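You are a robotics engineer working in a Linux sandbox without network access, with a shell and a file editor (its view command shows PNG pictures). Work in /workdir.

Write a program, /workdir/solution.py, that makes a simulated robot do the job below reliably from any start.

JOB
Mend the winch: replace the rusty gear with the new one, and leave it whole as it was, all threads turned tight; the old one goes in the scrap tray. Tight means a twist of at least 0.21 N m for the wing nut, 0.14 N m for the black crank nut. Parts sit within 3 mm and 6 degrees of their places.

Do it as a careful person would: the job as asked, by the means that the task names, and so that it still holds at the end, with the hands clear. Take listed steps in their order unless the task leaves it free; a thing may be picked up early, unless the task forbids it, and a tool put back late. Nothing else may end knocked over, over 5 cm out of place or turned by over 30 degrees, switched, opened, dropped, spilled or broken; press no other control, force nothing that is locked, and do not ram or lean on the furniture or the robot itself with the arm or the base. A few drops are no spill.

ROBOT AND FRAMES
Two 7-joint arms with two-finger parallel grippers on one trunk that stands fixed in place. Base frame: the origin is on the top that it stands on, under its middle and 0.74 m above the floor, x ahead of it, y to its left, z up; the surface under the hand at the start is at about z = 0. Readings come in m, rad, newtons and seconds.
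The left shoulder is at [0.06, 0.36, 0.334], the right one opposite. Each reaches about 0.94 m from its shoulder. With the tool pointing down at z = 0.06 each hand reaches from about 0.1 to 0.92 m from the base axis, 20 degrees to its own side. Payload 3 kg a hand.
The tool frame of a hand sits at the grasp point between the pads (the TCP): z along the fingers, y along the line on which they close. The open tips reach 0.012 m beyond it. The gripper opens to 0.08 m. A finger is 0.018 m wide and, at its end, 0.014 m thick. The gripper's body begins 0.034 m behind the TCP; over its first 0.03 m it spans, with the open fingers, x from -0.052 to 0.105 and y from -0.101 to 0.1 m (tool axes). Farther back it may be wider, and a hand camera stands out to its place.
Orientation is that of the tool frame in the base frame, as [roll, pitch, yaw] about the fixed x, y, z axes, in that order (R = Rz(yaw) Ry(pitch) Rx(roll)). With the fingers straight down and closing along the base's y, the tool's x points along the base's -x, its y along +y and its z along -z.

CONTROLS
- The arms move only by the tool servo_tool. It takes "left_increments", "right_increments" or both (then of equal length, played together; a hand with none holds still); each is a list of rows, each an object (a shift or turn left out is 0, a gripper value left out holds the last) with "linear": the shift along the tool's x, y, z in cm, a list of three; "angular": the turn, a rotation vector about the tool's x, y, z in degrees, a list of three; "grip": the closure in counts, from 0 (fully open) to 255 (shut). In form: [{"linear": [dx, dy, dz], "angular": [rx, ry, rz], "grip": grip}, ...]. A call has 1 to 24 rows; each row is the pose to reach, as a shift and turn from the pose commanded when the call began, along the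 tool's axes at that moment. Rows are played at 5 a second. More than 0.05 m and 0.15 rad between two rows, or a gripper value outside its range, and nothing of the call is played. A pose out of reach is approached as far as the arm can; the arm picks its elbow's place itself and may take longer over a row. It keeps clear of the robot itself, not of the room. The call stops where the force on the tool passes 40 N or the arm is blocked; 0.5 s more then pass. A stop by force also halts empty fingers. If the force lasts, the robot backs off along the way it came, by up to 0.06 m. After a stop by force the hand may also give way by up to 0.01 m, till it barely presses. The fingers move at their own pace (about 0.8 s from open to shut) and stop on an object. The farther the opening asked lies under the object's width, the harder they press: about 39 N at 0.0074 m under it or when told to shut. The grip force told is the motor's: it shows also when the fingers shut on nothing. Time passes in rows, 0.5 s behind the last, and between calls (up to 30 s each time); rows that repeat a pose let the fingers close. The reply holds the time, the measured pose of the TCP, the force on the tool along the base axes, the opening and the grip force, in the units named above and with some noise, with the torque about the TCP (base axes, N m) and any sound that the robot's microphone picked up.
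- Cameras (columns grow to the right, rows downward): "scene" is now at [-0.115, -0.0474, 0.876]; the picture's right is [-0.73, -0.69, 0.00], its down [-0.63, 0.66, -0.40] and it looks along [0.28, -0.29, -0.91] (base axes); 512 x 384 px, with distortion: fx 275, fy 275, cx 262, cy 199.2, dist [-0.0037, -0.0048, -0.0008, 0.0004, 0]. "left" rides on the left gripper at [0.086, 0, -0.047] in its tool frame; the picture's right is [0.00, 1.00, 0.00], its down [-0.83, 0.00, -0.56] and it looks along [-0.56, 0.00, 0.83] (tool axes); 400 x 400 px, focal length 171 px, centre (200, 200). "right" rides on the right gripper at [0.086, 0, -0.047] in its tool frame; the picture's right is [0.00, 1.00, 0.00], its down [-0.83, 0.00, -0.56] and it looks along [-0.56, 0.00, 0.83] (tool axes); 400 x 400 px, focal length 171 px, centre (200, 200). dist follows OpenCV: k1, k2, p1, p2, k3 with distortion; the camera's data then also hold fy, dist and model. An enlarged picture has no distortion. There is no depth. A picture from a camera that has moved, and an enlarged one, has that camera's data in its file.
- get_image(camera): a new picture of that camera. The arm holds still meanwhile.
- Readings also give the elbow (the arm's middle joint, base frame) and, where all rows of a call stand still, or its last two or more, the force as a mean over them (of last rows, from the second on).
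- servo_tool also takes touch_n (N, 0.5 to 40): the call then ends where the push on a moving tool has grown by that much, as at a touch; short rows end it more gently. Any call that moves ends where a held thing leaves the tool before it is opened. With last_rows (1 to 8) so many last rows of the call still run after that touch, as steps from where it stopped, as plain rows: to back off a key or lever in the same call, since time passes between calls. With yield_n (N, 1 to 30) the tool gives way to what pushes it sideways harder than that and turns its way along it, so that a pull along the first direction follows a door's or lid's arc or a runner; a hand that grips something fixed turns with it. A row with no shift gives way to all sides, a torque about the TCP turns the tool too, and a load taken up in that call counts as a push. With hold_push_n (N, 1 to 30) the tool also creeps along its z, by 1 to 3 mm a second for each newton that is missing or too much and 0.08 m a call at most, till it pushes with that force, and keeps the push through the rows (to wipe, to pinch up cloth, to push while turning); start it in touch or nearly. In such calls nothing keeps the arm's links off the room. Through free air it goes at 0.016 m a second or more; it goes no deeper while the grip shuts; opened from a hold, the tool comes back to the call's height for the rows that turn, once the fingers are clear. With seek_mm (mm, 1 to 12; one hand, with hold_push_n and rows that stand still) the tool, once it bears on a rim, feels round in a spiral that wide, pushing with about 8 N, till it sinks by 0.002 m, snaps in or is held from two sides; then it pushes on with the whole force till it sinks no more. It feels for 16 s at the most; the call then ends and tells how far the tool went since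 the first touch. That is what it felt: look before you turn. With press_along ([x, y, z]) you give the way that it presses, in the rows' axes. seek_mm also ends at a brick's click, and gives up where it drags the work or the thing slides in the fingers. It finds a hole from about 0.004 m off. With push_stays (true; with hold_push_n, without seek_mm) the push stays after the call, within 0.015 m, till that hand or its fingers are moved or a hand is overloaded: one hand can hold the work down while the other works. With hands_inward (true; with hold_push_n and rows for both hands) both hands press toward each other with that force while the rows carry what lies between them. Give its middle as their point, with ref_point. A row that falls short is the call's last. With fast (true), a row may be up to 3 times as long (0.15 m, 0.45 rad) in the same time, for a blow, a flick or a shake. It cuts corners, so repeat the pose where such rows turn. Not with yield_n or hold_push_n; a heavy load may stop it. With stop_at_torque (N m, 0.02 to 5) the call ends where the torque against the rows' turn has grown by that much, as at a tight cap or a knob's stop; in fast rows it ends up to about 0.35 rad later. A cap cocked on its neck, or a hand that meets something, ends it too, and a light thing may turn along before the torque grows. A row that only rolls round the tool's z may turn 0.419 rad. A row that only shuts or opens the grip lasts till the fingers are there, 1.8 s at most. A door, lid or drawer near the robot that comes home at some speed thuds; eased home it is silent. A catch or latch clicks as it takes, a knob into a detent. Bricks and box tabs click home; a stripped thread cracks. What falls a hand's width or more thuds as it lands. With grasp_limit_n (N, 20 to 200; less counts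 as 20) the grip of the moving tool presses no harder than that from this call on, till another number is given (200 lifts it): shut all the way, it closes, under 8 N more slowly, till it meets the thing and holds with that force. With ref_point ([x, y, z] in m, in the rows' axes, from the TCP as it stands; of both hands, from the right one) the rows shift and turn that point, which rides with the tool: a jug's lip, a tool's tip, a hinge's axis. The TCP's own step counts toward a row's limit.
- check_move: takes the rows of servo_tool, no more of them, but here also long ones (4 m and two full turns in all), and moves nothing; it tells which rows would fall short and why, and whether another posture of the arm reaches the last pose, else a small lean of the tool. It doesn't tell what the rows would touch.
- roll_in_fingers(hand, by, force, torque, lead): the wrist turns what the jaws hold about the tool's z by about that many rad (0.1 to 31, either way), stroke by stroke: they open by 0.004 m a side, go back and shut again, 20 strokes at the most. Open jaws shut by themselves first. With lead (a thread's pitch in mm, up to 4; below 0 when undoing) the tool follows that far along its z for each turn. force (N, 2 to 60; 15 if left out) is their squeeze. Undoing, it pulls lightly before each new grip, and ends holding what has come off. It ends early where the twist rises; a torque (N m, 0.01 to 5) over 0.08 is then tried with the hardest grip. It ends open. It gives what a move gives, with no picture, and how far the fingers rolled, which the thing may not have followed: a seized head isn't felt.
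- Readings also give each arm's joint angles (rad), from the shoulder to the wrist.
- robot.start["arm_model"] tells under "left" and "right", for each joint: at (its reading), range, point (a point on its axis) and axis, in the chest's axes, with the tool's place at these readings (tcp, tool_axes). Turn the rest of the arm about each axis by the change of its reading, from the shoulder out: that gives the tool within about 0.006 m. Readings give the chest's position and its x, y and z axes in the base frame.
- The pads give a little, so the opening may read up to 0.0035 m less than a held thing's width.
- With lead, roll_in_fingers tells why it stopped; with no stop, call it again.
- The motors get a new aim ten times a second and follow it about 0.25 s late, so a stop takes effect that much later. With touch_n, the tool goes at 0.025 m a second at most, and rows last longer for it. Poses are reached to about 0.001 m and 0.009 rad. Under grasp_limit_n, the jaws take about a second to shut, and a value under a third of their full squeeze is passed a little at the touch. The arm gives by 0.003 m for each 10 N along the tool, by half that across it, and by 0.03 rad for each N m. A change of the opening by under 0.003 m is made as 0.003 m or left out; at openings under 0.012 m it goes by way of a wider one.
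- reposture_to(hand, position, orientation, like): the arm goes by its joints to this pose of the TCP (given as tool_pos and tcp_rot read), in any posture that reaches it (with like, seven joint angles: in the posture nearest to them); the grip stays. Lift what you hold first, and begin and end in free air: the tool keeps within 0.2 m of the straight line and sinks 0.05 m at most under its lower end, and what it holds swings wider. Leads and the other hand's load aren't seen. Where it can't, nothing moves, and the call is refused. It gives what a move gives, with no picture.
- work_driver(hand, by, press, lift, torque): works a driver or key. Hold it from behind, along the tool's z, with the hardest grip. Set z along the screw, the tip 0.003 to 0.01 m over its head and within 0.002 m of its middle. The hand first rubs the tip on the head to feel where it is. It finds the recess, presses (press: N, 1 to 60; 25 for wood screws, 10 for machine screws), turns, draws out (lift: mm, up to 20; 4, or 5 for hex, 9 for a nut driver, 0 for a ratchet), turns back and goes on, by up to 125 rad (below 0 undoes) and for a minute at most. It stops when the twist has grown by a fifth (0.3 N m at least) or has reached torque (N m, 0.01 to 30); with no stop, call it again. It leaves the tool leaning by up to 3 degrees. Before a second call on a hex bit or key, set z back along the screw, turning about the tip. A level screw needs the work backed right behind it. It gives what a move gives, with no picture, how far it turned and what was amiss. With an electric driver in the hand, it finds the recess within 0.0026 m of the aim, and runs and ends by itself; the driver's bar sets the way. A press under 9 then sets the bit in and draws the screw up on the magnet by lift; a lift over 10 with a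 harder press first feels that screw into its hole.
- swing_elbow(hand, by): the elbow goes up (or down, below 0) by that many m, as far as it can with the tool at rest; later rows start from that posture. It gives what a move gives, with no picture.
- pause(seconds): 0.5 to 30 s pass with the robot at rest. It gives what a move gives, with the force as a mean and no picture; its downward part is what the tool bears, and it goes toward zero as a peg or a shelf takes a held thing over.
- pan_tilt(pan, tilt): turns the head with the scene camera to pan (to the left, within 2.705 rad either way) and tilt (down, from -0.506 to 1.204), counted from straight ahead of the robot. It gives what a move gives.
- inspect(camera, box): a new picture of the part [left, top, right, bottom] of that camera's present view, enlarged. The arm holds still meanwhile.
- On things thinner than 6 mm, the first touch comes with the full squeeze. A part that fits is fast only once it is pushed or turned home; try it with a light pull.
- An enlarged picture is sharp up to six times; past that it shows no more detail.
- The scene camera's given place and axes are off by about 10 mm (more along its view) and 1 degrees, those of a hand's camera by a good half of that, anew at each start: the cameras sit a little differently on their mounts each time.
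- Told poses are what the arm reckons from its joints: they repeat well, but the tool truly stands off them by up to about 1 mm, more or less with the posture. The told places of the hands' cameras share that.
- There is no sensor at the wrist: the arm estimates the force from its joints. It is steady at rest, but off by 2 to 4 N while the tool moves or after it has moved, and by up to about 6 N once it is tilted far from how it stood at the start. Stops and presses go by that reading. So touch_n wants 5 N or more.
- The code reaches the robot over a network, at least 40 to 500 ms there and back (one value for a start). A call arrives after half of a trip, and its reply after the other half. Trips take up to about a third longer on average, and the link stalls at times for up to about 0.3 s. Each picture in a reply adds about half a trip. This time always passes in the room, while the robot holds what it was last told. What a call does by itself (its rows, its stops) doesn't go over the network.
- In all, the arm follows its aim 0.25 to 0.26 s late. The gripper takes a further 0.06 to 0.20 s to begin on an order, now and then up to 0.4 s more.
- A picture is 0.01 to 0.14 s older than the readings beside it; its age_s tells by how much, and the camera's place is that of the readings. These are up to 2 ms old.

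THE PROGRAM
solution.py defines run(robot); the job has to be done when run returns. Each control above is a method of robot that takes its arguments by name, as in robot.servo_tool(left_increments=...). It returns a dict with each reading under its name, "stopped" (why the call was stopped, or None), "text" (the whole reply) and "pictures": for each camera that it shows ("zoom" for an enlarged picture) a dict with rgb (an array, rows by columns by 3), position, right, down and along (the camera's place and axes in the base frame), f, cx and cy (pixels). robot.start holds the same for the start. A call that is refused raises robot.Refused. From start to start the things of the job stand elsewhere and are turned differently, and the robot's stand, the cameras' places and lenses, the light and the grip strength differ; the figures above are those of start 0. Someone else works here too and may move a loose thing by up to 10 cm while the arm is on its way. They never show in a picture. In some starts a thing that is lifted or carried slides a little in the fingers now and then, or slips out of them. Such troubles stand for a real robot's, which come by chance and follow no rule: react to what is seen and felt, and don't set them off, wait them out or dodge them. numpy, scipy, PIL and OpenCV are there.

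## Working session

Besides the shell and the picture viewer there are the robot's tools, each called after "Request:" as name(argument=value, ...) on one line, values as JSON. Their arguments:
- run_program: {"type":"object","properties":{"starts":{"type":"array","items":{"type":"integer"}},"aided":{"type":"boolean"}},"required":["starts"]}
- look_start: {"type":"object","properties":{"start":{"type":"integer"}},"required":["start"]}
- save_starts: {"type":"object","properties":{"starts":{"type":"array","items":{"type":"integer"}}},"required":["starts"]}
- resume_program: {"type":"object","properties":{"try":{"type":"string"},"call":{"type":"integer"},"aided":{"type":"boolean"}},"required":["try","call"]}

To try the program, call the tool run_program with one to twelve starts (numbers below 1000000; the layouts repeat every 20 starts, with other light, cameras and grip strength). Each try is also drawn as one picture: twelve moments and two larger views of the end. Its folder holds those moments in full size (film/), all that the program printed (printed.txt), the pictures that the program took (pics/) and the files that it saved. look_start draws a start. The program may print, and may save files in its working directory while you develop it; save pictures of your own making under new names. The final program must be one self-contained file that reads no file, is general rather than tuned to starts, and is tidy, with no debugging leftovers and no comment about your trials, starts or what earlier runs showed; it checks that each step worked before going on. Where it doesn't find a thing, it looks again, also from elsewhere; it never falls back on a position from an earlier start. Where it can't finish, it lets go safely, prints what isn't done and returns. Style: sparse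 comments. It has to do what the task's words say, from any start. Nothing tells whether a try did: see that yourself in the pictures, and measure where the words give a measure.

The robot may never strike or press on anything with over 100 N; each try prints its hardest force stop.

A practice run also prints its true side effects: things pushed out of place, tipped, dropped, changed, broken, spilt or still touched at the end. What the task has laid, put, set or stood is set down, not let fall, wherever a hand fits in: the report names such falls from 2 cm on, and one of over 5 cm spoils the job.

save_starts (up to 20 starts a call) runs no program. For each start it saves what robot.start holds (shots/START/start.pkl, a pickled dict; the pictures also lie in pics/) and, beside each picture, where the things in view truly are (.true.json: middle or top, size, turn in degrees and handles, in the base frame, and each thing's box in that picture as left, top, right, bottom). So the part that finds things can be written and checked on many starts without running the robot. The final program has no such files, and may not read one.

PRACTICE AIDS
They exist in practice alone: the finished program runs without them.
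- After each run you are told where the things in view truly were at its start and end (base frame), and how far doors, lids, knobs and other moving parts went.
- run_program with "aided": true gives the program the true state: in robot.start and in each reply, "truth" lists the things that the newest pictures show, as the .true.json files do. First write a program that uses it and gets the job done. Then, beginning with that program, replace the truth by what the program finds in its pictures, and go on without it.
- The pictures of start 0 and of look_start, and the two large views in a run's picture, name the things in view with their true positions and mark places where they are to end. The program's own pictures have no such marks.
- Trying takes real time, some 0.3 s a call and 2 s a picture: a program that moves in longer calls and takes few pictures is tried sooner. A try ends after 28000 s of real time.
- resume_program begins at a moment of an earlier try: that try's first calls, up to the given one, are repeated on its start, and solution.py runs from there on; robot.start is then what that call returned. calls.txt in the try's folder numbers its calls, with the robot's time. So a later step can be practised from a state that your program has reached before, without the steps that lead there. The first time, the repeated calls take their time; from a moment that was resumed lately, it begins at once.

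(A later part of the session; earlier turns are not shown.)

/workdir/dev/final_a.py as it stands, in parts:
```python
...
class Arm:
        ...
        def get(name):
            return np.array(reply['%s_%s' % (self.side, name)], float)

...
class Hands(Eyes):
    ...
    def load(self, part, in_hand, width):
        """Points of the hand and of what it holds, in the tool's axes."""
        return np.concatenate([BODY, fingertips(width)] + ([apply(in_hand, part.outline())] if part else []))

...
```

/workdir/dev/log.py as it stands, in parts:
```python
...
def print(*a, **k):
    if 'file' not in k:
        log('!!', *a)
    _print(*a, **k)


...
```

```bash
cd /workdir && cat src/80_job.py
```

```text
STROKE = PI / 2  # the wrist turns a nut this far to either side of its middle
FIRM = 0.43  # N m: tight for any of the nuts, with room for the friction of the part under it
CREEP = 0.04  # rad by which tightening the black nut turns the crank along


class Job(Hands):
    def __init__(self, robot):
        super().__init__(robot)
        self.arm = None  # the arm that works on the winch

    def plan_slide(self, places, costs):
        """The easiest arm, hold and place to slide the winch to."""
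        winch, overlap, foot, options = self.winch, self.bench.overlap, self.winch.outline()[::6], []
        near, wide = self.heights(winch, margin=0), self.heights(winch, margin=0.035)
        for hold, arm in itertools.product(winch.holds(), self.arms):
            start, ends = winch.pose @ hold, places @ hold
            total = costs + winch.effort(places, hold) + 3 * (arm.strain(start) + arm.strain(ends)) + 0.02 * abs(arm.wrist(start))
            for k in (total + 3 * overlap(wide, ends, BODY).clip(0)).argsort()[:60]:
                way = winch.sweep(places[k], hold)
                if overlap(near, way, foot).max() < 0.002 and overlap(near, way @ hold, BODY).max() < 0:
                    tight = overlap(wide, way, foot).max().clip(0) + overlap(wide, way @ hold, BODY).max().clip(0)
                    options.append((total[k] + 3 * (tight + arm.strain(way @ hold).max()), arm, hold, way))
        for _, arm, hold, way in sorted(options, key=lambda option: option[0])[:80]:
            if self.feasible(arm, arm.strain(way @ hold).max(), way[2::2] @ hold, way[0] @ hold):
                return arm, hold, way[-1]
        raise NoWay('the winch cannot be moved to where it is needed')

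    def slide_winch(self, places, costs):
        winch = self.winch
        arm, hold, place = self.plan_slide(places, costs)
        hold = self.grasp(arm, winch, hold)
        arm.held = winch
        arm.follow(winch.sweep(place, hold) @ hold, 0.005, 0.03)
        self.release(arm)
        self.sight(arm, winch)
        if norm((winch.pose - place)[:2, 3]) > 0.015 or abs(heading(inverse(place) @ winch.pose)) > 0.15:
            raise Setback('the winch did not follow the hand')

    def awkward(self, arm, places):
        """For each place: how far the winch's pins lie out of easy reach, and how deep the hand on them cuts into things."""
        pins = np.array([[-STUD, 0, 0], [STUD, 0, 0], [SPINDLE, 0, 0]])
        swept = np.concatenate([pin + 0.11 * circle(16) + 0.105 * Z for pin in pins])
        crowding = arm.crowding(pins @ places[:, :3, :3].transpose(0, 2, 1) + places[:, None, :3, 3]).max(1)
        return crowding + self.bench.overlap(self.heights(self.winch, margin=0.005), places, swept).clip(0)

    def errands(self, arm):
        return sum(0.01 * (arm.crowding(self.where(thing)[:3, 3]) > 0.01) for thing in (self.new, self.tray))

    def choose_arm(self):
        self.arm = min(self.arms, key=lambda arm: self.awkward(arm, self.winch.pose[None])[0] + self.errands(arm))

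    def work_places(self, arms):
        """Places for the winch, and how badly each suits the work of one of these arms."""
        now = self.winch.pose
        places = np.array([moved(T, shift) for T in turned(now, np.linspace(-1.2, 1.2, 13)) for shift in grid(0.25, 0.0125)])
        places = places[np.min([arm.crowding(places[:, :3, 3]) for arm in arms], 0) < 0.01]
        costs = np.min([20 * self.awkward(arm, places) + self.errands(arm) for arm in arms], 0)
        costs += 20 * self.bench.overlap(self.heights(self.winch, margin=0.025), places, self.winch.outline()[::6]).clip(0)
        return places, costs + np.linalg.norm((places - now)[:, :3, 3], axis=1)

    def make_room(self):
        """Chooses the arm for the work; a winch that stands too near the robot is slid clear of it."""
        self.choose_arm()
        if self.awkward(self.arm, self.winch.pose[None])[0] > 0.015:
            self.slide_winch(*self.work_places(self.arms))
            self.choose_arm()

    def draw_back(self, part):
        """Slides the winch away from a part that lies beside it."""

        def gap(places):
            local = np.linalg.inv(places) @ part.pose
            return np.hypot((abs(local[..., 0, 3]) - STUD).clip(0), local[..., 1, 3])

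        if gap(self.winch.pose) > 0.15:
            raise NoWay('there is no way to get at the %s' % part.name)
        part.lost = True
        places, costs = self.work_places([self.arm])
        farther = gap(places) > gap(self.winch.pose) + 0.025
        self.slide_winch(places[farther], (costs + 4 * (0.15 - gap(places)).clip(0))[farther])
        part.lost = False

    def bring_out(self, part, users):
        """Parks a part for these arms, or at least makes room for a hold on it."""
        try:
            self.park(part, self.arms, users)
        except NoWay:
            if part not in self.loose():
                raise
            with contextlib.suppress(NoWay):
                return self.drag(part)
            self.draw_back(part)

    def tidy(self):
        """Parks the parts that have dropped onto other things or close to them, as far as a hand gets at them."""
        for part in sorted(self.loose(self.winch, self.tray), key=lambda part: -part.corners()[:, 2].min()):
            if part.stray and self.heights(part, margin=0.04)[self.bench.footprint(part.corners())].max() > 0:
                with contextlib.suppress(NoWay):
                    self.park(part, self.arms, [self.arm])

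    def put_back(self):
        off = inverse(self.origin) @ self.winch.pose
        if norm(off[:2, 3]) > 0.025 or abs(heading(off)) > 0.3:
            misses = grid(0.01, 0.005, (X, Y, 10 * Z))
            self.slide_winch(np.array([self.origin @ level([x, y, 0], yaw) for x, y, yaw in misses]), abs(misses) @ [3, 3, 0.3])

    def calibrate(self):
        """Fits the camera's mount and the winch to close pictures from three sides."""
        arm, winch, views, poses = self.arm, self.winch, [], []
        for wrist in (-1.7, 0, 1.7):
            self.travel(arm, arm.over(winch.pose[:3, 3] + 0.15 * Z, wrist), 0.04)
            views.append(arm.look(np.r_[winch.corners(), apply(arm.at, fingertips(arm.width))], 0.02))
            self.trace(views[-1], winch)
            poses.append(fit(views[-1:], winch.shape, winch.pose, (0.01, 0.01, 0.01, 0.03, 0.03, 0.2)))
        if max(norm((T - poses[0])[:3, 3]) for T in poses) > 0.015:
            raise Setback('the winch has moved')
        T = reconcile(views, winch.shape, poses)
        arm.mount.error[:3] += T[2, 3] * arm.mount.told[2, :3]
        winch.pose = level(T[:3, 3] * [1, 1, 0], heading(T))
        for part in [self.crank] + self.wings:
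            self.trace_fitted(views[-1], part)
        self.crank.seat = winch.fitted[self.crank]

    def on_axis(self, nut, wrist, height):
        """The tool's pose on a nut that stands that high over its seat."""
        return self.arm.over(apply(self.winch.pose @ nut.seat, nut.grip + height * Z), wrist)

    def spiral(self, nut, start, end, swing, lift=0.0):
        """Poses that turn the hand about the nut's axis and follow its thread."""
        wrists = np.linspace(start, end, 1 + min(24, max(1, math.ceil(abs(end - start) / swing))))[1:]
        return [self.on_axis(nut, wrist, nut.height(wrist - start) + lift) for wrist in wrists]

    def note(self, nut, angle, wrist):
        nut.undone += angle
        seat = inverse(self.winch.pose) @ self.on_axis(nut, wrist, nut.height()) @ inverse(hand(nut.grip, 0))
        self.winch.take(nut, seat)

    def turn_nut(self, nut, start, end, swing=0.32, **options):
        """Turns a nut with the fingers as they are; gives the wrist's angle reached, and whether the twist stopped it."""
        arm = self.arm
        lead = math.copysign(nut.play * (arm.width > nut.width + 0.005), end - start)
        stopped = arm.play(self.spiral(nut, arm.wrist(arm.goal), end + lead, swing), **options)
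        reached = np.clip(arm.wrist(arm.goal) - lead, min(start, end), max(start, end))
        self.note(nut, reached - start, reached)
        if stopped and 'torque' not in stopped and not (lead and 'left the tool' in stopped):
            raise Setback('the hand was stopped on the %s' % nut.name)
        return reached, bool(stopped)

    def regrip(self, nut, start, end):
        """Lets the nut go, turns back and takes it again for driving."""
        arm, height = self.arm, nut.height()
        if abs(arm.joints[2]) > 1:
            arm.jaws(nut.opening)
            arm.straighten()
        rows = [(wrist, 0) for wrist in np.linspace(arm.wrist(arm.goal), start, 3)[1:]]
        rows += [(wrist, nut.hop) for wrist in np.linspace(start, end, 9)]
        rows += [(end, share * nut.hop) for share in (0.6, 0.3, 0, 0)]
        poses = [self.on_axis(nut, wrist, height + above) for wrist, above in rows]
        stopped = arm.play(poses, {1: nut.opening, len(rows) - 1: nut.driving})
        if stopped or (arm.at - arm.goal)[2, 3] > 0.002 and arm.force[2] > 4 or not (nut.driving or arm.grips(nut.width)):
            raise Setback('the fingers missed the %s' % nut.name)

    def comes_off(self):
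        """Tells by a light pull whether the nut in the fingers is free."""
        arm = self.arm
        start, z = arm.goal, arm.at[2, 3]
        for height in (0.003, 0.005):
            arm.play([moved(start, (z - start[2, 3] + height) * Z)] * 2)
            if arm.at[2, 3] - z < height - 0.002 or arm.force[2] < -7:
                arm.play([start])
                return False
        return True

    def grasp_nut(self, nut, wrist):
        """Takes a nut on its thread with the wrist as near to that angle as it goes; gives the angle."""
        arm, holds = self.arm, nut.holds()
        angles = [arm.wrist(self.where(nut) @ hold) for hold in holds]
        self.grasp(arm, nut, holds[np.argmin([abs(angle - wrist) + 10 * (abs(angle) > 2.4) for angle in angles])])
        return arm.wrist(arm.at)

    def unscrew(self, nut):
        """Runs a nut up its thread, and keeps hold of it for the last turn."""
        arm = self.arm
        wrist = self.grasp_nut(nut, -STROKE)
        for _ in range(30):
            if nut.undone > 0.9 * THREAD and arm.grips(nut.width) and self.comes_off():
                nut.in_hand = inverse(hand(nut.grip, 0))
                return self.lift(arm, nut)
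            if wrist > STROKE - 0.1 and nut.driving and nut.undone + PI > 0.9 * THREAD:
                arm.jaws(nut.opening + 0.005)
                wrist = self.grasp_nut(nut, -STROKE)
            elif wrist > STROKE - 0.1:
                self.regrip(nut, wrist, wrist - PI)
                wrist -= PI
            wrist = self.turn_nut(nut, wrist, STROKE, stop_at_torque=0.7)[0]
        raise Stuck('the %s does not come off' % nut.name)

    def take_off(self, part):
        if isinstance(part, Nut) and part in self.winch.fitted:
            self.unscrew(part)
        for arm in self.arms:
            if arm.held:
                self.park(arm.held, [arm], [self.arm])
        if part in self.winch.fitted:
            self.park(part, [self.arm], [self.arm])
        self.tidy()

    def in_tray(self, part):
        return part in self.loose() and (abs(apply(inverse(self.tray.pose), part.corners()))[:, :2] < [0.078, 0.063]).all()

    def tray_plan(self, arms, freedom):
        shifts, freedom = grid(0.03, 0.015) * [1.5, 1, 1], max(freedom, self.old.fallen())
        stance = self.old.stances(freedom)[0]
        places = np.array([self.tray.pose @ level(shift + 0.004 * Z, yaw) @ stance
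                           for shift in shifts for yaw in np.arange(12) * PI / 6])
        return self.choose(self.old, places, np.repeat(np.linalg.norm(shifts, axis=1), 12), arms, freedom)

    def scrap(self):
        """Takes the rusty gear to the tray, by way of the bench if one hand can't do it."""
        old, tray = self.old, self.tray
        if self.in_tray(old):
            return
        plan = self.tray_plan([self.arm], 0)
        if not plan and (old in self.winch.fitted or self.arm.held):
            self.park(old, [self.arm], {self.arm, min(self.arms, key=lambda arm: arm.crowding(tray.pose[:3, 3]))})
        plan = plan or self.tray_plan(self.arms, 1)
        if not plan:
            self.bring_out(old, self.arms)
            raise Setback('the scrap tray is hard to reach')
        arm, place = plan[0], inverse(tray.pose) @ self.take_up(old, plan)
        self.travel(arm, moved(tray.pose @ place, 0.05 * Z) @ inverse(old.in_hand))
        self.trace(arm.look(tray.corners(), 0.025), tray)
        self.set_down(arm, tray.pose @ place)
        if not self.in_tray(old):
            raise Setback('the rusty gear is not in the tray')

    def fetch(self, part, seats):
        """Picks a part up; gives the one of these seats that suits the wrist best."""
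        for _ in range(5):
            places = np.array([self.winch.pose @ seat for seat in seats])
            plan = not part.fallen() and self.choose(part, places, np.zeros(len(places)), [self.arm], seats=True)
            if plan and plan[0] is self.arm:
                return inverse(self.winch.pose) @ self.take_up(part, plan)
            self.bring_out(part, [self.arm] if self.arm.crowding(self.where(part)[:3, 3]) < 0.01 else self.arms)
        raise Stuck('the %s cannot be taken in the way it has to be fitted' % part.name)

    def align(self, part, seat, height):
        """Brings the held part that high over its seat, after a look at both."""
        arm, winch = self.arm, self.winch

        def over(above):
            return winch.pose @ moved(seat, (height + above) * Z) @ inverse(part.in_hand)

        aside = 0.1 * winch.pose[:3, 1] * (part is self.plate)  # the plate would hide the winch
        self.travel(arm, min((moved(over(0.022), sign * aside) for sign in (-1, 1)), key=lambda T: arm.strain(T) + 0.1 * T[0, 3]))
        self.trace(arm.look(winch.corners(), 0.025), winch)
        self.go(arm, over(0.022))
        if self.trace_held(arm):
            arm.move(over(0.022))
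        if max(arm.lower(over(0.01)), arm.lower(over(0))) > 0.003:
            self.start_over(part, 'met something over the winch')

    def start_over(self, part, reason):
        """Takes the held part back to the bench, to be gripped afresh."""
        self.lift(self.arm, part)
        self.park(part, [self.arm], [self.arm])
        raise Setback('the %s %s' % (part.name, reason))

    def push_home(self, part, place):
        """Lowers the held part onto its place. Where it catches, it is rubbed round lightly, then tried a little turned."""
        arm = self.arm
        sizes = np.r_[np.linspace(0.001, 0.003, 21), 0.002, 0, 0]
        shifts = sizes[:, None] * [turn(0.75 * k * Z)[0] for k in range(24)]
        homes = [place @ level(0 * Z, k * 0.0006 / part.lever) @ inverse(part.in_hand) for k in (0, 1, -1, 2, -2, 0)]
        for home, following in zip(homes, homes[1:]):
            for rubbed in (False, True):
                if arm.lower(moved(home, -0.004 * Z)) < 0.006:
                    if home is not homes[0]:
                        arm.play([homes[0]])
                    return
                if not rubbed:
                    arm.play([moved(arm.goal, shift) for shift in shifts], hold_push_n=4)
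                    arm.goal = moved(arm.goal, (arm.at - arm.goal)[2, 3] * Z)
                arm.rise(arm.at[2, 3] + 0.002)
            arm.follow([moved(following, (arm.goal - following)[2, 3] * Z)])
        self.start_over(part, 'does not go home')

    def is_home(self, part):
        return part in self.winch.fitted and (self.winch.fitted[part] - part.seat)[2, 3] < 0.003

    def put_on(self, part):
        arm, winch = self.arm, self.winch
        seat = level(part.seat[:3, 3], heading(self.crank.seat) + CREEP if part in (self.crank, self.new) else 0)
        if self.is_home(part) and abs(wrap(heading(winch.fitted[part]) - heading(seat), part.period)) < 0.08:
            return
        seat = self.fetch(part, turned(seat, np.arange(0, 6, part.period)))
        self.align(part, seat, PIN_TOP + 0.002 - seat[2, 3])
        self.push_home(part, winch.pose @ seat)
        self.release(arm)
        winch.take(part, seat)
        self.sight(arm, part)
        if not self.is_home(part):
            raise Setback('the %s is not home' % part.name)

    def start_thread(self, nut):
        """Sets a nut on its thread and gives it the first half turn."""
        arm = self.arm
        nut.undone = THREAD
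        self.fetch(nut, turned(nut.seat, np.arange(0, 6, nut.period or PI / 6)))
        hold = hand(nut.grip, hand_yaw(inverse(nut.in_hand)))
        self.align(nut, inverse(self.winch.pose) @ self.on_axis(nut, STROKE, 0) @ inverse(hold), nut.height() + 0.004)
        skew = inverse(nut.in_hand @ hold)
        lift = arm.lower(self.on_axis(nut, STROKE, 0) @ skew, 5) - nut.height() - 0.001
        arm.play([T @ skew for T in self.spiral(nut, STROKE, STROKE, 1, lift) + self.spiral(nut, STROKE, -STROKE, 0.2, lift)])
        if self.comes_off():
            self.start_over(nut, 'did not catch the thread')
        arm.held = None
        self.note(nut, -2 * STROKE, -STROKE)

    def engage(self, nut):
        """Closes the fingers for driving."""
        arm = self.arm
        if abs(arm.width - max(nut.driving, nut.width)) > 0.004:
            arm.jaws(nut.driving)
        if not (nut.driving or arm.grips(nut.width)):
            raise Setback('the fingers missed the %s' % nut.name)

    def twist(self, nut):
        """How hard the fingers twist the nut: the change of the wrist's reading as they let go."""
        arm = self.arm
        arm.rest()
        loaded = arm.twist
        arm.jaws(nut.opening + 0.007)
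        arm.rest()
        return loaded - arm.twist

    def screw_on(self, nut):
        """Runs a nut down its thread, and tightens it in small steps until it is firm, or tight and turning no farther."""
        arm = self.arm
        if nut in self.winch.fitted and nut.undone > THREAD - STROKE:
            self.unscrew(nut)
        if nut in self.winch.fitted:
            wrist = self.grasp_nut(nut, STROKE)
        else:
            self.start_thread(nut)
            wrist = -STROKE
        twists, stopped, limit = [0.0], False, min(nut.undone, 0) - PI
        while twists[-1] < FIRM and sum(twist > nut.tight + 0.05 for twist in twists) < 12:
            if nut.undone < limit:
                raise Setback('the %s does not get tight' % nut.name)
            if wrist < 0.1 - STROKE:
                self.regrip(nut, wrist, wrist + PI)
                wrist += PI
            self.engage(nut)
            if nut.undone > 0.5 and twists[-1] < 0.1 and not stopped:
                wrist, stopped = self.turn_nut(nut, wrist, max(wrist - nut.undone + 0.3, -STROKE), stop_at_torque=0.45)
            else:
                step = 0.05 if stopped or max(twists[-3:]) > 0.15 else 0.12
                wrist, stopped = self.turn_nut(nut, wrist, wrist - step, 0.06)
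                twists.append(self.twist(nut))
        arm.rise(arm.goal[2, 3] + 0.03)
        if nut.undone > THREAD / 3:
            self.unscrew(nut)
            self.start_over(nut, 'jammed on its thread')
        print('The %s is tight: %.2f N m.' % (nut.name, twists[-1]))

    def steps(self):
        """What is to be done, in order: the words for it, the method and its arguments."""
        steps = [('find the things', self.survey), ('make room', self.make_room), ('measure the winch', self.calibrate)]
        steps += [('take the %s off' % part.name, self.take_off, part) for part in self.stack[::-1]]
        steps += [('scrap the rusty gear', self.scrap)]
        steps += [('fit the %s' % part.name, self.screw_on if isinstance(part, Nut) else self.put_on, part)
                  for part in [self.new] + self.stack]
        return steps + [('put the winch back', self.put_back), ('clear the hands', self.make_way)]

    def recover(self):
        """Gets the hands clear, and finds what was lost."""
        for arm in self.arms:
            arm.goal = arm.at
            if arm.held is self.winch or not arm.held and arm.at[2, 3] < OVER:
                arm.let_go(0.006)
                arm.retreat(OVER + 0.02)
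            elif arm.held:
                self.lift(arm, arm.held)
        for thing in self.loose():
            if thing.lost:
                self.find(thing)

    def do(self, step, *parts):
        for attempt in range(8):
            try:
                if attempt:
                    self.recover()
                return step(*parts)
            except (Setback, self.robot.Refused) as trouble:
                print('Trying again:', trouble)
        raise Stuck('too many setbacks')

    def give_up(self):
        """Puts down what the hands hold, and takes them away."""
        for arm in self.arms:
            if arm.held not in (None, self.winch):
                    self.lift(arm, arm.held)
                    self.park(arm.held, [arm], [arm])
                if arm.held:
                    arm.lower(moved(arm.goal, -arm.goal[2, 3] * Z))
                arm.let_go(GAP)
                arm.rise(HIGH)


def run(robot):
    job = Job(robot)
    steps = job.steps()
    for k, (_, *step) in enumerate(steps):
        try:
            job.do(*step)
        except Exception as trouble:  # whatever it is, the hands let go safely
            job.give_up()
            print('Stopped: %s. Not done: %s.' % (trouble, ', '.join(words for words, *_ in steps[k:])))
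            return
    print('The winch is mended.')
```

```bash
cd /workdir && cat runs/085_start338/printed.txt | head -30; ls runs/085_start338 | head; grep -n -i "limit\|stopped" runs/085_start338/calls.txt | head -20; head -5 runs/085_start338/calls.txt
```

```text
Trying again: the new gear slipped out of the fingers
Trying again: the new gear slipped out of the fingers
Trying again: the right arm met something on its way
The wing nut is tight: 0.70 N m.
The wing nut is tight: 0.43 N m.
The black nut is tight: 0.46 N m.
The winch is mended.
calls.txt
film
film.png
pics
printed.txt
solution.py
1 1.0 s servo_tool
2 2.9 s servo_tool
3 4.0 s swing_elbow
4 7.2 s servo_tool
5 8.3 s pause
```

```bash
cd /workdir && cat dev/log.py; cat dev/resume.py; cat dev/late.sh; cat dev/build.sh; cat /tmp/ed.py; cat dev/x_fault.py
```

```text
# ---- development tail: logging and checkpoints ----
import pickle as _pickle, os as _os, traceback as _tb, time as _time
np.set_printoptions(precision=2, suppress=True, linewidth=220)
RESUME = None


class _Log:
    f = None
    calls = 0
    truth = {}
    pic = 0


def log(*a):
    if _Log.f is None:
        _Log.f = open('log.txt', 'w')
    print(*a, file=_Log.f, flush=True)


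_print = print


def print(*a, **k):
    if 'file' not in k:
        log('!!', *a)
    _print(*a, **k)


def _pp(T):
    return '[%.1f %.1f %.1f] yaw %.1f lean %.1f' % (*(T[:3, 3] * 1000), math.degrees(heading(T)), math.degrees(lean(T)))


class _Proxy:
    def __init__(self, robot):
        self._r, self.start, self.Refused = robot, robot.start, robot.Refused

    def __getattr__(self, name):
        def call(**kw):
            r = getattr(self._r, name)(**kw)
            _Log.calls += 1
            side = 'left' if 'left_increments' in kw or kw.get('hand') == 'left' or kw.get('camera') == 'left' else 'right' if name != 'pause' else _Log.side
            _Log.side = side
            opts = {k: (len(v) if k.endswith('increments') else round(v, 3) if isinstance(v, float) else v) for k, v in kw.items()}
            if name == 'pause' and not _Log.every:
                _Log.reply = r
                return r
            s = '  #%d %s %s' % (_Log.calls, name, ' '.join('%s=%s' % (k[:5], v) for k, v in opts.items()))
            if name == 'check_move':
                s += ' ' + r['text'][:160]
            elif side + '_tool_pos' in r and name not in ('inspect', 'get_image'):
                T = pose(r[side + '_tool_pos'], Rotation.from_euler('xyz', r[side + '_tcp_rot']).as_matrix())
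                q = r[side + '_joint angles']
                s += ' t%.0f %s f%s tq %.2f w %.1f q3 %.2f q7 %.2f q2 %.2f ey %.2f' % (r['clock'], _pp(T @ FLIP), np.array(r[side + '_ft_force']).round(0), r[side + '_wrist_torque'][2], r[side + '_width'] * 1000, q[2], q[6], q[1], r[side + '_elbow'][1])
                if r['stopped']:
                    s += ' STOP ' + r['stopped'].replace('the force on the tool changed by as much as was asked', 'touch').replace("the commanded pose now lies on the row's line, as far along as the tool got", 'line').replace('stopped in ', '')[:150]
                s += ''.join(' | ' + l for l in r['text'].split('\n') if not l.startswith(('left', 'right', 'chest', 'head', 'clock', 'stopped', 'truth', 'stops so far')) and l.strip())[:200]
            log(s)
            job = _Log.job
            for arm in job.arms if job and name == 'servo_tool' else ():
                if arm.held and arm.side == side:
                    want = T @ arm.held.in_hand
                    c = arm.held.shape.corners()
                    mid = apply(want, (c.min(0) + c.max(0)) / 2)
                    ts = [t for t in r.get('truth', []) if 'centre' in t and arm.held.name.split()[0] in t['name'] and arm.held.name.split()[-1] == t['name'].split()[-1]]
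                    if ts:
                        t = min(ts, key=lambda t: norm(np.array(t['centre']) - mid))
                        d = T[:3, :3].T @ (np.array(t['centre']) - mid) * 1000
                        if norm(d) > 2.5 or abs(t['tilt'] - math.degrees(lean(want))) > 2:
                            log('        SLID?', t['name'], d.round(1), 'tilt', t['tilt'], 'vs %.1f' % math.degrees(lean(want)))
            seen = {}
            for t in r.get('truth', []):
                if 'centre' in t and any(k in t['name'] for k in ('winch', 'gear', 'nut', 'tray')):
                    seen.setdefault(t['name'], []).append(t)
            for n, ts in seen.items():
                now = ' & '.join('%s y%s t%s z%s' % (t['centre'], t['yaw'], t['tilt'], t['foot_top_z'][0]) for t in ts)
                if now != _Log.truth.get(n) and (name != 'servo_tool' or r['stopped'] or _Log.every):
                    _Log.truth[n] = now
                    log('        T', n, now)
            return r
        return call


_Log.every, _Log.side, _Log.job = False, 'right', None
_match = match


def match(views, shape, poses, *a, **k):
    t = _time.time()
    T, q = _match(views, shape, poses, *a, **k)
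    log('     match n%d %s q %.2f (%.1fs)' % (len(shape.edges), _pp(T), q, _time.time() - t))
    return T, q


_support = support


def support(views, shape, T, others=()):
    q = _support(views, shape, T, others)
    if __import__('sys')._getframe(1).f_code.co_name == 'trace_held':
        log('     nominal q %.2f' % q, _pp(T))
    return q


_reconcile = reconcile


def reconcile(views, shape, poses):
    T = _reconcile(views, shape, poses)
    log('     reconciled', _pp(T), ['%.2f/%.2f' % (_support([v], shape, T), _support([v], v.fingers, v.tool)) for v in views])
    return T


def _trace(cls, name):
    inner = getattr(cls, name)

    def outer(self, *a, **k):
        log('   >', name, *[x.name if isinstance(x, Thing) else x.side if isinstance(x, Arm) else '%.4f' % x if isinstance(x, float) else '' for x in a])
        before = name == 'trace_held' and a[0].held.in_hand
        r = inner(self, *a, **k)
        if name == 'trace_held':
            h = inverse(a[0].held.in_hand) @ FLIP
            d = a[0].held.in_hand @ inverse(before)
            log('     hold', _pp(h), 'slid %s' % r, 'change', d[:3, 3] * 1000, np.degrees(turn_vector(d[:3, :3])), 'world', _pp(a[0].at @ a[0].held.in_hand))
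        if name == 'twist':
            log('     twist %.2f at %.0f' % (r, math.degrees(a[0].undone)))
        if name == 'calibrate':
            log('     mount', self.arm.mount.error * 1000, _pp(self.winch.pose))
        if name == 'second_look':
            log('     second %.2f' % r[0], _pp(r[1]))
        if name in ('choose', 'plan_slide'):
            log('     plan', r and (r[0].side, _pp(r[1] @ FLIP), _pp(r[2])))
        return r
    setattr(cls, name, outer)


for _n in 'choose plan_slide grasp lift set_down trace_held trace_fitted align slide_winch park find recover push_home calibrate twist start_thread on_seat guesses second_look start_over give_up drag draw_back'.split():
    if hasattr(Job, _n):
        _trace(Job, _n)
_do = Job.do


def _state(job):
    import copy
    robot = job.robot
    job.robot = job.arms[0].robot = job.arms[1].robot = None
    mod = __import__('sys').modules
    try:
        return _dump(job)
    finally:
        job.robot = job.arms[0].robot = job.arms[1].robot = robot


class _P(_pickle.Pickler):
    def persistent_id(self, o):
        if isinstance(o, type) and globals().get(o.__name__) is o and o.__name__ in ('Job', 'Arm', 'Mount', 'Bench', 'Shape', 'Thing', 'Part', 'Nut', 'CapNut', 'Winch'):
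            return o.__name__


class _U(_pickle.Unpickler):
    def persistent_load(self, n):
        return globals()[n]


def _dump(o):
    import io, zlib
    b = io.BytesIO()
    _P(b).dump(o)
    return zlib.compress(b.getvalue())


def _logged_do(self, step, *parts):
    _Log.step += 1
    _Log.job = self
    if _Log.step <= _Log.skip:
        return
    log('== step', _Log.step, step.__name__, *[p.name for p in parts], 'after call', _Log.calls)
    open('job%02d.bin' % _Log.step, 'wb').write(_state(self))
    return _do(self, step, *parts)


Job.do = _logged_do
_Log.step = _Log.skip = 0
_run, _init = run, Job.__init__


def _resumed_init(self, robot):
    import io, zlib
    self.__dict__.update(_U(io.BytesIO(zlib.decompress(RESUME[0]))).load().__dict__)
    self.robot = self.arms[0].robot = self.arms[1].robot = robot
    _Log.skip, _Log.calls = RESUME[1] - 1, RESUME[2]
    self.tray.__dict__.update({k: v for k, v in Thing('scrap tray', {'red': tray_shape()}, PI).__dict__.items() if k not in ('pose', 'lost')})
    self.winch.__dict__.update({k: v for k, v in Winch([]).__dict__.items() if k in ('pieces', 'colour', 'mark', 'frame')})
    for a, b in zip([self.old, self.new] + self.stack, [gear('rusty gear', 'rust'), gear('new gear', 'gold'), cover_plate(), wing_nut(-STUD), wing_nut(STUD), crank(), black_nut()]):
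        a.__dict__.update({k: v for k, v in b.__dict__.items() if k not in ('pose', 'lost', 'seat', 'in_hand', 'undone')})
    self.winch.rebuild()
    self.winch.faint, self.winch.stray, self.knob.__class__ = 0.0, False, CapNut
    for arm in self.arms:
        arm.bumps = 0
    self.shunned, self.missed = [], []
    _Log.job = self


def run(robot):
    if RESUME:
        Job.__init__ = _resumed_init
    try:
        _run(_Proxy(robot))
    except Exception:
        log(_tb.format_exc())
        print(_tb.format_exc()[-600:])
    print('steps', _Log.step)
"""resume.py run step [extras...]: builds a solution that goes on from that step; prints the call to resume at."""
import sys, re, subprocess
run, step = sys.argv[1], int(sys.argv[2])
call = int(re.search(r'== step %d .*after call (\d+)' % step, open('/workdir/runs/%s/log.txt' % run).read())[1])
open('/tmp/resume_tail.py', 'w').write('\nRESUME = (%r, %d, %d)\n' % (open('/workdir/runs/%s/job%02d.bin' % (run, step), 'rb').read(), step, call))
subprocess.run(['/workdir/dev/build.sh', 'dev/log.py', '/tmp/resume_tail.py'] + sys.argv[3:])
print('resume', run, 'call', call)
#!/bin/bash
# late.sh run step attr x y z yaw [extras]: resume build in which that part has just been lost there
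cat > /tmp/x_l3.py <<F


def LATE(job):
    part = job.$3
    if part in job.winch.fitted:
        job.winch.give_up(part)
    if isinstance(part, Nut):
        part.undone = THREAD
    part.pose, part.lost = level([$4, $5, $6], math.radians($7)), True
    job.recover()
F
python3 /workdir/dev/resume.py $1 $2 /tmp/x_late.py /tmp/x_l3.py "${@:8}"
#!/bin/bash
# build.sh [extra files...]: src layers plus extras -> solution.py
cd /workdir; cat src/*.py "$@" > solution.py; python3 -m py_compile solution.py && wc -l solution.py
def sub(p, old, new, count=1):
    s=open(p).read()
    assert s.count(old)>=1, (p, old)
    open(p,'w').write(s.replace(old,new,count))
def between(p, a, b, new):
    s=open(p).read(); i=s.index(a); j=s.index(b,i)
    open(p,'w').write(s[:i]+new+s[j:])


# ---- development only: lets go of a carried part now and then, to exercise the recovery ----
_play = Arm.play


class _Fault:
    rng = None
    steps = set()


def _faulty_play(self, poses, widths=None, **options):
    if _Fault.rng is None:
        _Fault.rng = np.random.default_rng(int(self.robot.start['pictures']['left']['rgb'].sum()))
        _Fault.steps = set(_Fault.rng.choice(np.arange(4, 16), 4, replace=False).tolist())
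    part = self.held
    way = poses[-1][:3, 3] - self.goal[:3, 3]
    if (part and not isinstance(part, Winch) and _Log.step in _Fault.steps and len(poses) > 2 and norm(way) > 0.015
            and not ('touch_n' in options and way[2] < 0) and _Fault.rng.random() < 0.4):
        _Fault.steps.discard(_Log.step)
        k = int(_Fault.rng.integers(0, len(poses) - 1))
        log('FAULT', part.name, 'at', _pp(poses[k] @ part.in_hand))
        self.held = None
        _play(self, poses[:k + 3], {k: self.width + 0.006}, **options)
        self.held = part
        return _play(self, [self.goal], {0: 0.0}) or _play(self, [self.goal] * 3)
    return _play(self, poses, widths, **options)


Arm.play = _faulty_play
_shown = print


def print(*a, **k):
    if a and a[0] == 'Trying again:':
        return log('!!', *a)
    _shown(*a, **k)
```

```bash
cd /workdir && ls runs/085_start338/pics | head -8; ls runs/085_start338/pics | wc -l; cat runs/085_start338/pics/$(ls runs/085_start338/pics | grep zoom.json | head -1); python3 - <<'E'
import json,glob,os
for f in sorted(glob.glob('/workdir/runs/085_start338/pics/*.json')):
    if 'true' in f: continue
    d=json.load(open(f))
    print(os.path.basename(f)[:-5], [round(x,3) for x in d['position']], round(d['f']), end=' | ')
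E
grep -c . runs/085_start338/calls.txt
```

```text
000_left.json
000_left.png
000_right.json
000_right.png
000_scene.json
000_scene.png
007_left.json
007_left.png
190
{"position": [0.3008, -0.1774, 0.136], "right": [-0.1839, -0.9829, -0.0005], "down": [-0.4479, 0.0835, 0.8901], "along": [-0.875, 0.164, -0.4556], "f": 283.3, "cx": 227.4, "cy": 227.4, "age_s": 0.029}000_left [0.398, -0.048, 0.347] 171 | 000_right [0.229, -0.406, 0.393] 171 | 000_scene [-0.099, -0.043, 0.884] 231 | 007_left [0.312, 0.187, 0.377] 171 | 014_left [0.351, 0.339, 0.378] 171 | 019_left [0.384, 0.495, 0.378] 171 | 025_right [0.311, -0.187, 0.377] 171 | 033_right [0.35, -0.339, 0.378] 171 | 043_right [0.281, -0.694, 0.377] 171 | 051_zoom [0.301, -0.177, 0.136] 283 | 056_zoom [0.301, -0.176, 0.084] 231 | 072_zoom [0.372, 0.238, 0.09] 245 | 083_zoom [0.158, 0.079, 0.203] 198 | 089_zoom [0.275, 0.026, 0.197] 209 | 094_zoom [0.315, 0.149, 0.197] 193 | 099_zoom [0.179, 0.101, 0.193] 186 | 1001_zoom [0.338, 0.16, 0.21] 498 | 1055_zoom [0.267, 0.134, 0.223] 264 | 1059_zoom [0.266, 0.134, 0.172] 210 | 1071_zoom [0.151, -0.142, 0.176] 212 | 141_zoom [0.253, -0.135, 0.091] 498 | 148_zoom [0.253, -0.134, 0.094] 569 | 152_zoom [0.202, 0.064, 0.182] 213 | 160_zoom [0.185, -0.08, 0.094] 259 | 166_zoom [0.185, -0.08, 0.095] 265 | 171_zoom [0.236, 0.097, 0.182] 231 | 204_zoom [0.215, 0.13, 0.183] 251 | 218_zoom [0.213, 0.128, 0.182] 251 | 231_zoom [0.214, 0.13, 0.182] 250 | 245_zoom [0.285, 0.179, 0.114] 569 | 252_zoom [0.284, 0.179, 0.102] 610 | 257_zoom [0.131, -0.013, 0.182] 327 | 291_zoom [0.114, 0.009, 0.182] 308 | 304_zoom [0.115, 0.01, 0.182] 306 | 319_zoom [0.114, 0.009, 0.182] 308 | 335_zoom [0.265, -0.679, 0.1] 569 | 341_zoom [0.265, -0.679, 0.102] 610 | 347_zoom [0.163, 0.021, 0.182] 280 | 351_zoom [0.163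, 0.021, 0.141] 215 | 362_zoom [0.152, -0.682, 0.092] 266 | 369_zoom [0.15, -0.681, 0.09] 289 | 384_zoom [0.326, 0.066, 0.182] 271 | 391_zoom [0.264, 0.079, 0.161] 392 | 398_zoom [0.264, 0.079, 0.163] 474 | 402_zoom [0.382, 0.025, 0.247] 853 | 406_zoom [0.382, 0.025, 0.185] 538 | 418_zoom [0.162, -0.515, 0.214] 310 | 421_zoom [0.161, -0.515, 0.193] 461 | 428_zoom [0.161, -0.516, 0.194] 564 | 459_zoom [0.286, -0.272, 0.152] 435 | 475_zoom [0.311, -0.126, 0.247] 283 | 477_zoom [0.311, -0.126, 0.247] 529 | 479_zoom [0.311, -0.126, 0.247] 458 | 482_zoom [0.194, -0.18, 0.247] 517 | 486_zoom [0.28, -0.198, 0.182] 495 | 490_zoom [0.28, -0.197, 0.085] 290 | 500_zoom [0.302, -0.112, 0.248] 297 | 502_zoom [0.302, -0.112, 0.248] 546 | 505_zoom [0.302, -0.112, 0.248] 474 | 508_zoom [0.184, -0.164, 0.247] 555 | 512_zoom [0.277, -0.197, 0.182] 495 | 516_zoom [0.277, -0.195, 0.085] 290 | 526_zoom [0.407, 0.297, 0.087] 262 | 532_zoom [0.407, 0.297, 0.091] 302 | 545_zoom [0.256, 0.191, 0.136] 446 | 549_zoom [0.255, 0.191, 0.042] 438 | 562_zoom [0.347, 0.045, 0.231] 449 | 571_zoom [0.413, 0.11, 0.197] 446 | 578_zoom [0.414, 0.11, 0.19] 502 | 584_zoom [0.298, 0.146, 0.209] 650 | 588_zoom [0.299, 0.145, 0.157] 452 | 596_zoom [0.326, 0.069, 0.279] 404 | 599_zoom [0.324, 0.071, 0.279] 388 | 608_zoom [0.325, 0.072, 0.174] 262 | 615_zoom [0.152, -0.683, 0.183] 390 | 619_zoom [0.153, -0.683, 0.088] 276 | 628_zoom [0.237, -0.048, 0.224] 348 | 631_zoom [0.163, 0.02, 0.211] 264 | 642_zoom [0.163, 0.021, 0.146] 223 | 650_zoom [0.266, -0.681, 0.18] 898 | 654_zoom [0.266, -0.68, 0.094] 584 | 663_zoom [0.265, 0.089, 0.178] 251 | 666_zoom [0.266, 0.089, 0.178] 574 | 811_zoom [0.284, 0.18, 0.182] 910 | 815_zoom [0.285, 0.179, 0.096] 589 | 825_zoom [0.371, 0.193, 0.176] 322 | 828_zoom [0.371, 0.193, 0.176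] 569 | 955_zoom [0.185, -0.081, 0.182] 443 | 959_zoom [0.185, -0.081, 0.091] 265 | 967_zoom [0.204, 0.062, 0.213] 267 | 970_zoom [0.204, 0.062, 0.213] 260 | 980_zoom [0.203, 0.062, 0.179] 209 | 986_zoom [0.252, -0.133, 0.183] 935 | 990_zoom [0.252, -0.133, 0.088] 542 | 998_zoom [0.338, 0.16, 0.21] 288 | 1014
```

View /workdir/runs/085_start338/film.png

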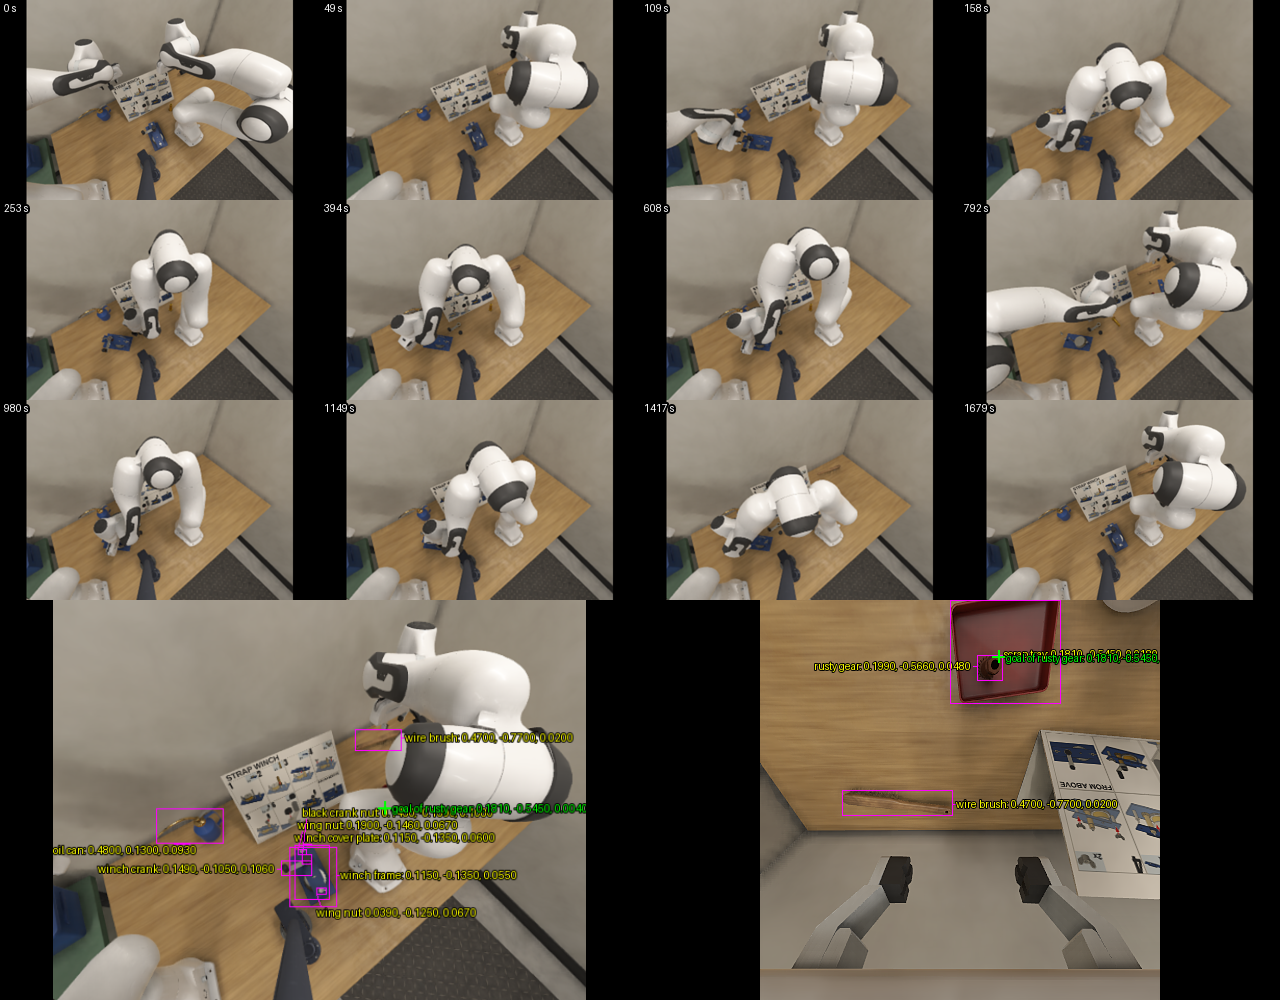

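```bash
cd /workdir && sed -n '526,600p' runs/085_start338/calls.txt | tr '\n' ';' | sed 's/servo_tool/s/g; s/ s / /g'; cat > /tmp/probe.py <<'E'
def run(robot):
    s = robot.start
    print(s['text'][:1500])
    print([ (t['name'], t.get('centre'), t.get('yaw'), t.get('tilt')) for t in s.get('truth', [])])
E
```

```text
526 889.5 check_move;527 890.5 s;528 891.5 s;529 896.9 s;530 898.0 pause;531 898.1 inspect;532 899.0 s;533 900.1 s;534 901.2 pause;535 901.2 inspect;536 902.2 s;537 904.4 s;538 905.6 s;539 907.0 s;540 908.5 s;541 913.3 s;542 914.4 pause;543 914.5 inspect;544 915.6 s;545 916.7 pause;546 916.8 inspect;547 919.2 s;548 920.4 s;549 925.8 s;550 927.7 s;551 928.7 s;552 929.7 s;553 930.8 pause;554 930.9 inspect;555 932.1 s;556 934.6 s;557 937.2 s;558 940.7 s;559 942.7 s;560 943.8 pause;561 943.9 inspect;562 945.1 s;563 946.5 s;564 947.6 pause;565 947.8 inspect;566 948.9 s;567 951.1 s;568 952.8 s;569 954.2 s;570 955.2 s;571 960.7 s;572 963.3 s;573 964.4 pause;574 964.5 inspect;575 966.4 s;576 967.5 pause;577 967.6 inspect;578 970.0 s;579 971.2 s;580 974.9 s;581 980.3 s;582 981.1 s;583 982.5 s;584 983.5 s;585 984.3 s;586 985.4 pause;587 985.5 inspect;588 987.4 check_move;589 988.4 s;590 990.4 s;591 993.0 s;592 995.4 s;593 997.8 s;594 998.9 pause;595 999.0 inspect;596 1000.0 s;597 1001.2 s;598 1002.3 pause;599 1002.4 inspect;600 1003.4 s;
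```

```bash
cd /workdir && python3 - <<'E'
import json,glob,os,re
r='/workdir/runs/085_start338/'
pics=sorted([f for f in glob.glob(r+'pics/*_zoom.json')], key=lambda f:int(os.path.basename(f).split('_')[0]))
calls=[l.split() for l in open(r+'calls.txt')]
ins=[c for c in calls if c[-1]=='inspect']
print(len(pics),len(ins))
m={c[0]:(os.path.basename(p)[:-10],[round(x,3) for x in json.load(open(p))['position']]) for c,p in zip(ins,pics)}
out=''
for c in calls[425:560]:
    out+= '%s:%s%s '%(c[0],c[1],'' if c[-1]=='servo_tool' else c[-1][:3])
    if c[0] in m: out+=str(m[c[0]])+'\n'
print(out)
E
```

```text
86 86
426:757.4pau 427:757.5ins ('477', [0.311, -0.126, 0.247])
428:759.1pau 429:759.2ins ('479', [0.311, -0.126, 0.247])
430:763.2 431:764.3pau 432:764.5ins ('482', [0.194, -0.18, 0.247])
433:765.6che 434:770.6 435:771.8pau 436:771.8ins ('486', [0.28, -0.198, 0.182])
437:772.8 438:774.2 439:775.3pau 440:775.4ins ('490', [0.28, -0.197, 0.085])
441:776.4 442:778.4 443:779.4 444:781.2 445:782.7 446:784.8 447:785.6 448:788.2 449:789.3pau 450:789.4ins ('500', [0.302, -0.112, 0.248])
451:790.5pau 452:790.6ins ('502', [0.302, -0.112, 0.248])
453:792.2pau 454:792.4ins ('505', [0.302, -0.112, 0.248])
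455:796.4 456:797.5pau 457:797.6ins ('508', [0.184, -0.164, 0.247])
458:798.9che 459:803.9 460:805.0pau 461:805.1ins ('512', [0.277, -0.197, 0.182])
462:806.2 463:807.6 464:808.8pau 465:809.0ins ('516', [0.277, -0.195, 0.085])
466:809.9 467:812.1 468:813.3 469:814.8 470:816.4 471:818.1 472:819.7 473:821.5 474:822.6pau 475:822.7ins ('526', [0.407, 0.297, 0.087])
476:823.8 477:826.3 478:827.3 479:828.3 480:829.4pau 481:829.5ins ('532', [0.407, 0.297, 0.091])
482:831.3 483:832.7 484:833.8swi 485:835.2 486:836.6 487:838.0 488:838.1che 489:839.2swi 490:844.6 491:848.2 492:849.5pau 493:849.6ins ('545', [0.256, 0.191, 0.136])
494:850.6 495:852.0 496:853.1pau 497:853.1ins ('549', [0.255, 0.191, 0.042])
498:854.1 499:856.3 500:857.5 501:859.1 502:860.3 503:863.7 504:865.1swi 505:867.0 506:868.7swi 507:871.3 508:872.5swi 509:873.6pau 510:873.7ins ('562', [0.347, 0.045, 0.231])
511:874.7 512:875.9 513:877.8 514:878.2che 515:879.8 516:880.6 517:881.7pau 518:881.8ins ('571', [0.413, 0.11, 0.197])
519:882.9 520:883.7 521:886.0 522:887.2 523:888.0 524:889.1pau 525:889.1ins ('578', [0.414, 0.11, 0.19])
526:889.5che 527:890.5 528:891.5 529:896.9 530:898.0pau 531:898.1ins ('584', [0.298, 0.146, 0.209])
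532:899.0 533:900.1 534:901.2pau 535:901.2ins ('588', [0.299, 0.145, 0.157])
536:902.2 537:904.4 538:905.6 539:907.0 540:908.5 541:913.3 542:914.4pau 543:914.5ins ('596', [0.326, 0.069, 0.279])
544:915.6 545:916.7pau 546:916.8ins ('599', [0.324, 0.071, 0.279])
547:919.2 548:920.4 549:925.8 550:927.7 551:928.7 552:929.7 553:930.8pau 554:930.9ins ('608', [0.325, 0.072, 0.174])
555:932.1 556:934.6 557:937.2 558:940.7 559:942.7 560:943.8pau 
```

```bash
cd /workdir && cp /tmp/probe.py solution.py
```

```text
(no output)
```

Request:
resume_program(try="085_start338", call=512, aided=true)

```text
start 338: the program ran to its end; ended at 876 s after 0 calls; force stops 1, the hardest at 116 N; side effects: winch gear is still touched; winch frame is still touched; picture: runs/087_start338/film.png
truly, at the start (base frame, m): winch frame middle [0.121, -0.142, 0.055], turned -10.0 degrees; new gear middle [0.236, -0.359, 0.044], turned 143.0 degrees; winch cover plate middle [0.121, -0.142, 0.06], turned -10.0 degrees; winch crank middle [0.156, -0.113, 0.106], turned -10.0 degrees; wing nut middle [0.047, -0.128, 0.067], turned -10.0 degrees; wing nut middle [0.196, -0.156, 0.067], turned -10.0 degrees; black crank nut middle [0.15, -0.147, 0.108], turned -10.0 degrees; rusty gear middle [0.15, -0.147, 0.056], turned -10.0 degrees; winch scrap top [0.181, -0.545, 0.004], turned -83.0 degrees; oil can middle [0.48, 0.13, 0.093], turned -75.0 degrees; leaflet middle [0.413, -0.246, 0.133], turned -95.0 degrees; scrap tray middle [0.181, -0.545, 0.018], turned -83.0 degrees
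truly, at the end (base frame, m): winch frame middle [0.24, 0.105, 0.055], turned 48.0 degrees; new gear middle [0.349, 0.04, 0.065], turned 103.0 degrees; winch cover plate middle [0.252, -0.74, 0.006], turned -30.0 degrees; winch crank middle [0.27, -0.045, 0.024], turned 0.0 degrees; black crank nut middle [0.21, -0.06, 0.008], turned -29.0 degrees; oil can middle [0.48, 0.13, 0.093], turned -75.0 degrees; leaflet middle [0.413, -0.246, 0.133], turned -95.0 degrees
clock: 875.9
left_tool_pos: [0.4066, 0.4128, 0.3295]
left_tcp_rot: [-3.14, 0.004, 2.501]
left_ft_force: [2.0, 0.8, 0.3]
left_wrist_torque: [0.06, 0.18, -0.01]
left_width: 0.0341
left_grasp_force: 0.1
left_joint angles: [-0.469, -0.648, 0.293, 2.663, 0.201, 1.114, -0.963]
left_elbow: [-0.0431, 0.281, 0.634]
right_tool_pos: [0.3506, 0.0431, 0.0886]
right_tcp_rot: [3.108, -1.026, -0.946]
right_ft_force: [3.8, -0.4, -0.2]
right_wrist_torque: [0.36, 0.54, -0.27]
right_width: 0.0202
right_grasp_force: 33.2
right_joint angles: [1.084, 0.632, 0.145, 1.941, -0.841, 1.456, -0.436]
right_elbow: [0.1678, -0.131, 0.541]
right joints allow a turn about the tool's z of: [2.618, -3.316]
chest position: [-0.0, 0.0003, 0.334]
chest axes: [[1.0, 0.0, -0.0001], [0.0, 1.0, -0.0002], [0.0001, 0.0002, 1.0]]
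head pan, tilt: [-0.616, 1.038]
stops so far: 1, the hardest at 116 N
stopped in row 2 (right hand): the force on the tool passed its limit at 116 N (the readings are from after the stop); the commanded pose is now the measured one
[('winch frame', [0.24, 0.105, 0.055], 48.0, 0), ('new gear', [0.352, 0.041, 0.069], 102.0, 6), ('winch cover plate', [0.252, -0.74, 0.006], -30.0, 0), ('winch crank', [0.27, -0.045, 0.024], 0.0, 0), ('wing nut', [0.351, -0.679, 0.01], 0.0, 0), ('wing nut', [0.37, 0.179, 0.01], 0.0, 0), ('black crank nut', [0.21, -0.06, 0.008], -29.0, 0), ('rusty gear', [0.199, -0.566, 0.048], 97.0, 0), ('winch scrap', None, -83.0, None), ('oil can', [0.48, 0.13, 0.093], -75.0, 0), ('leaflet', [0.413, -0.246, 0.133], -95.0, 0)]
```

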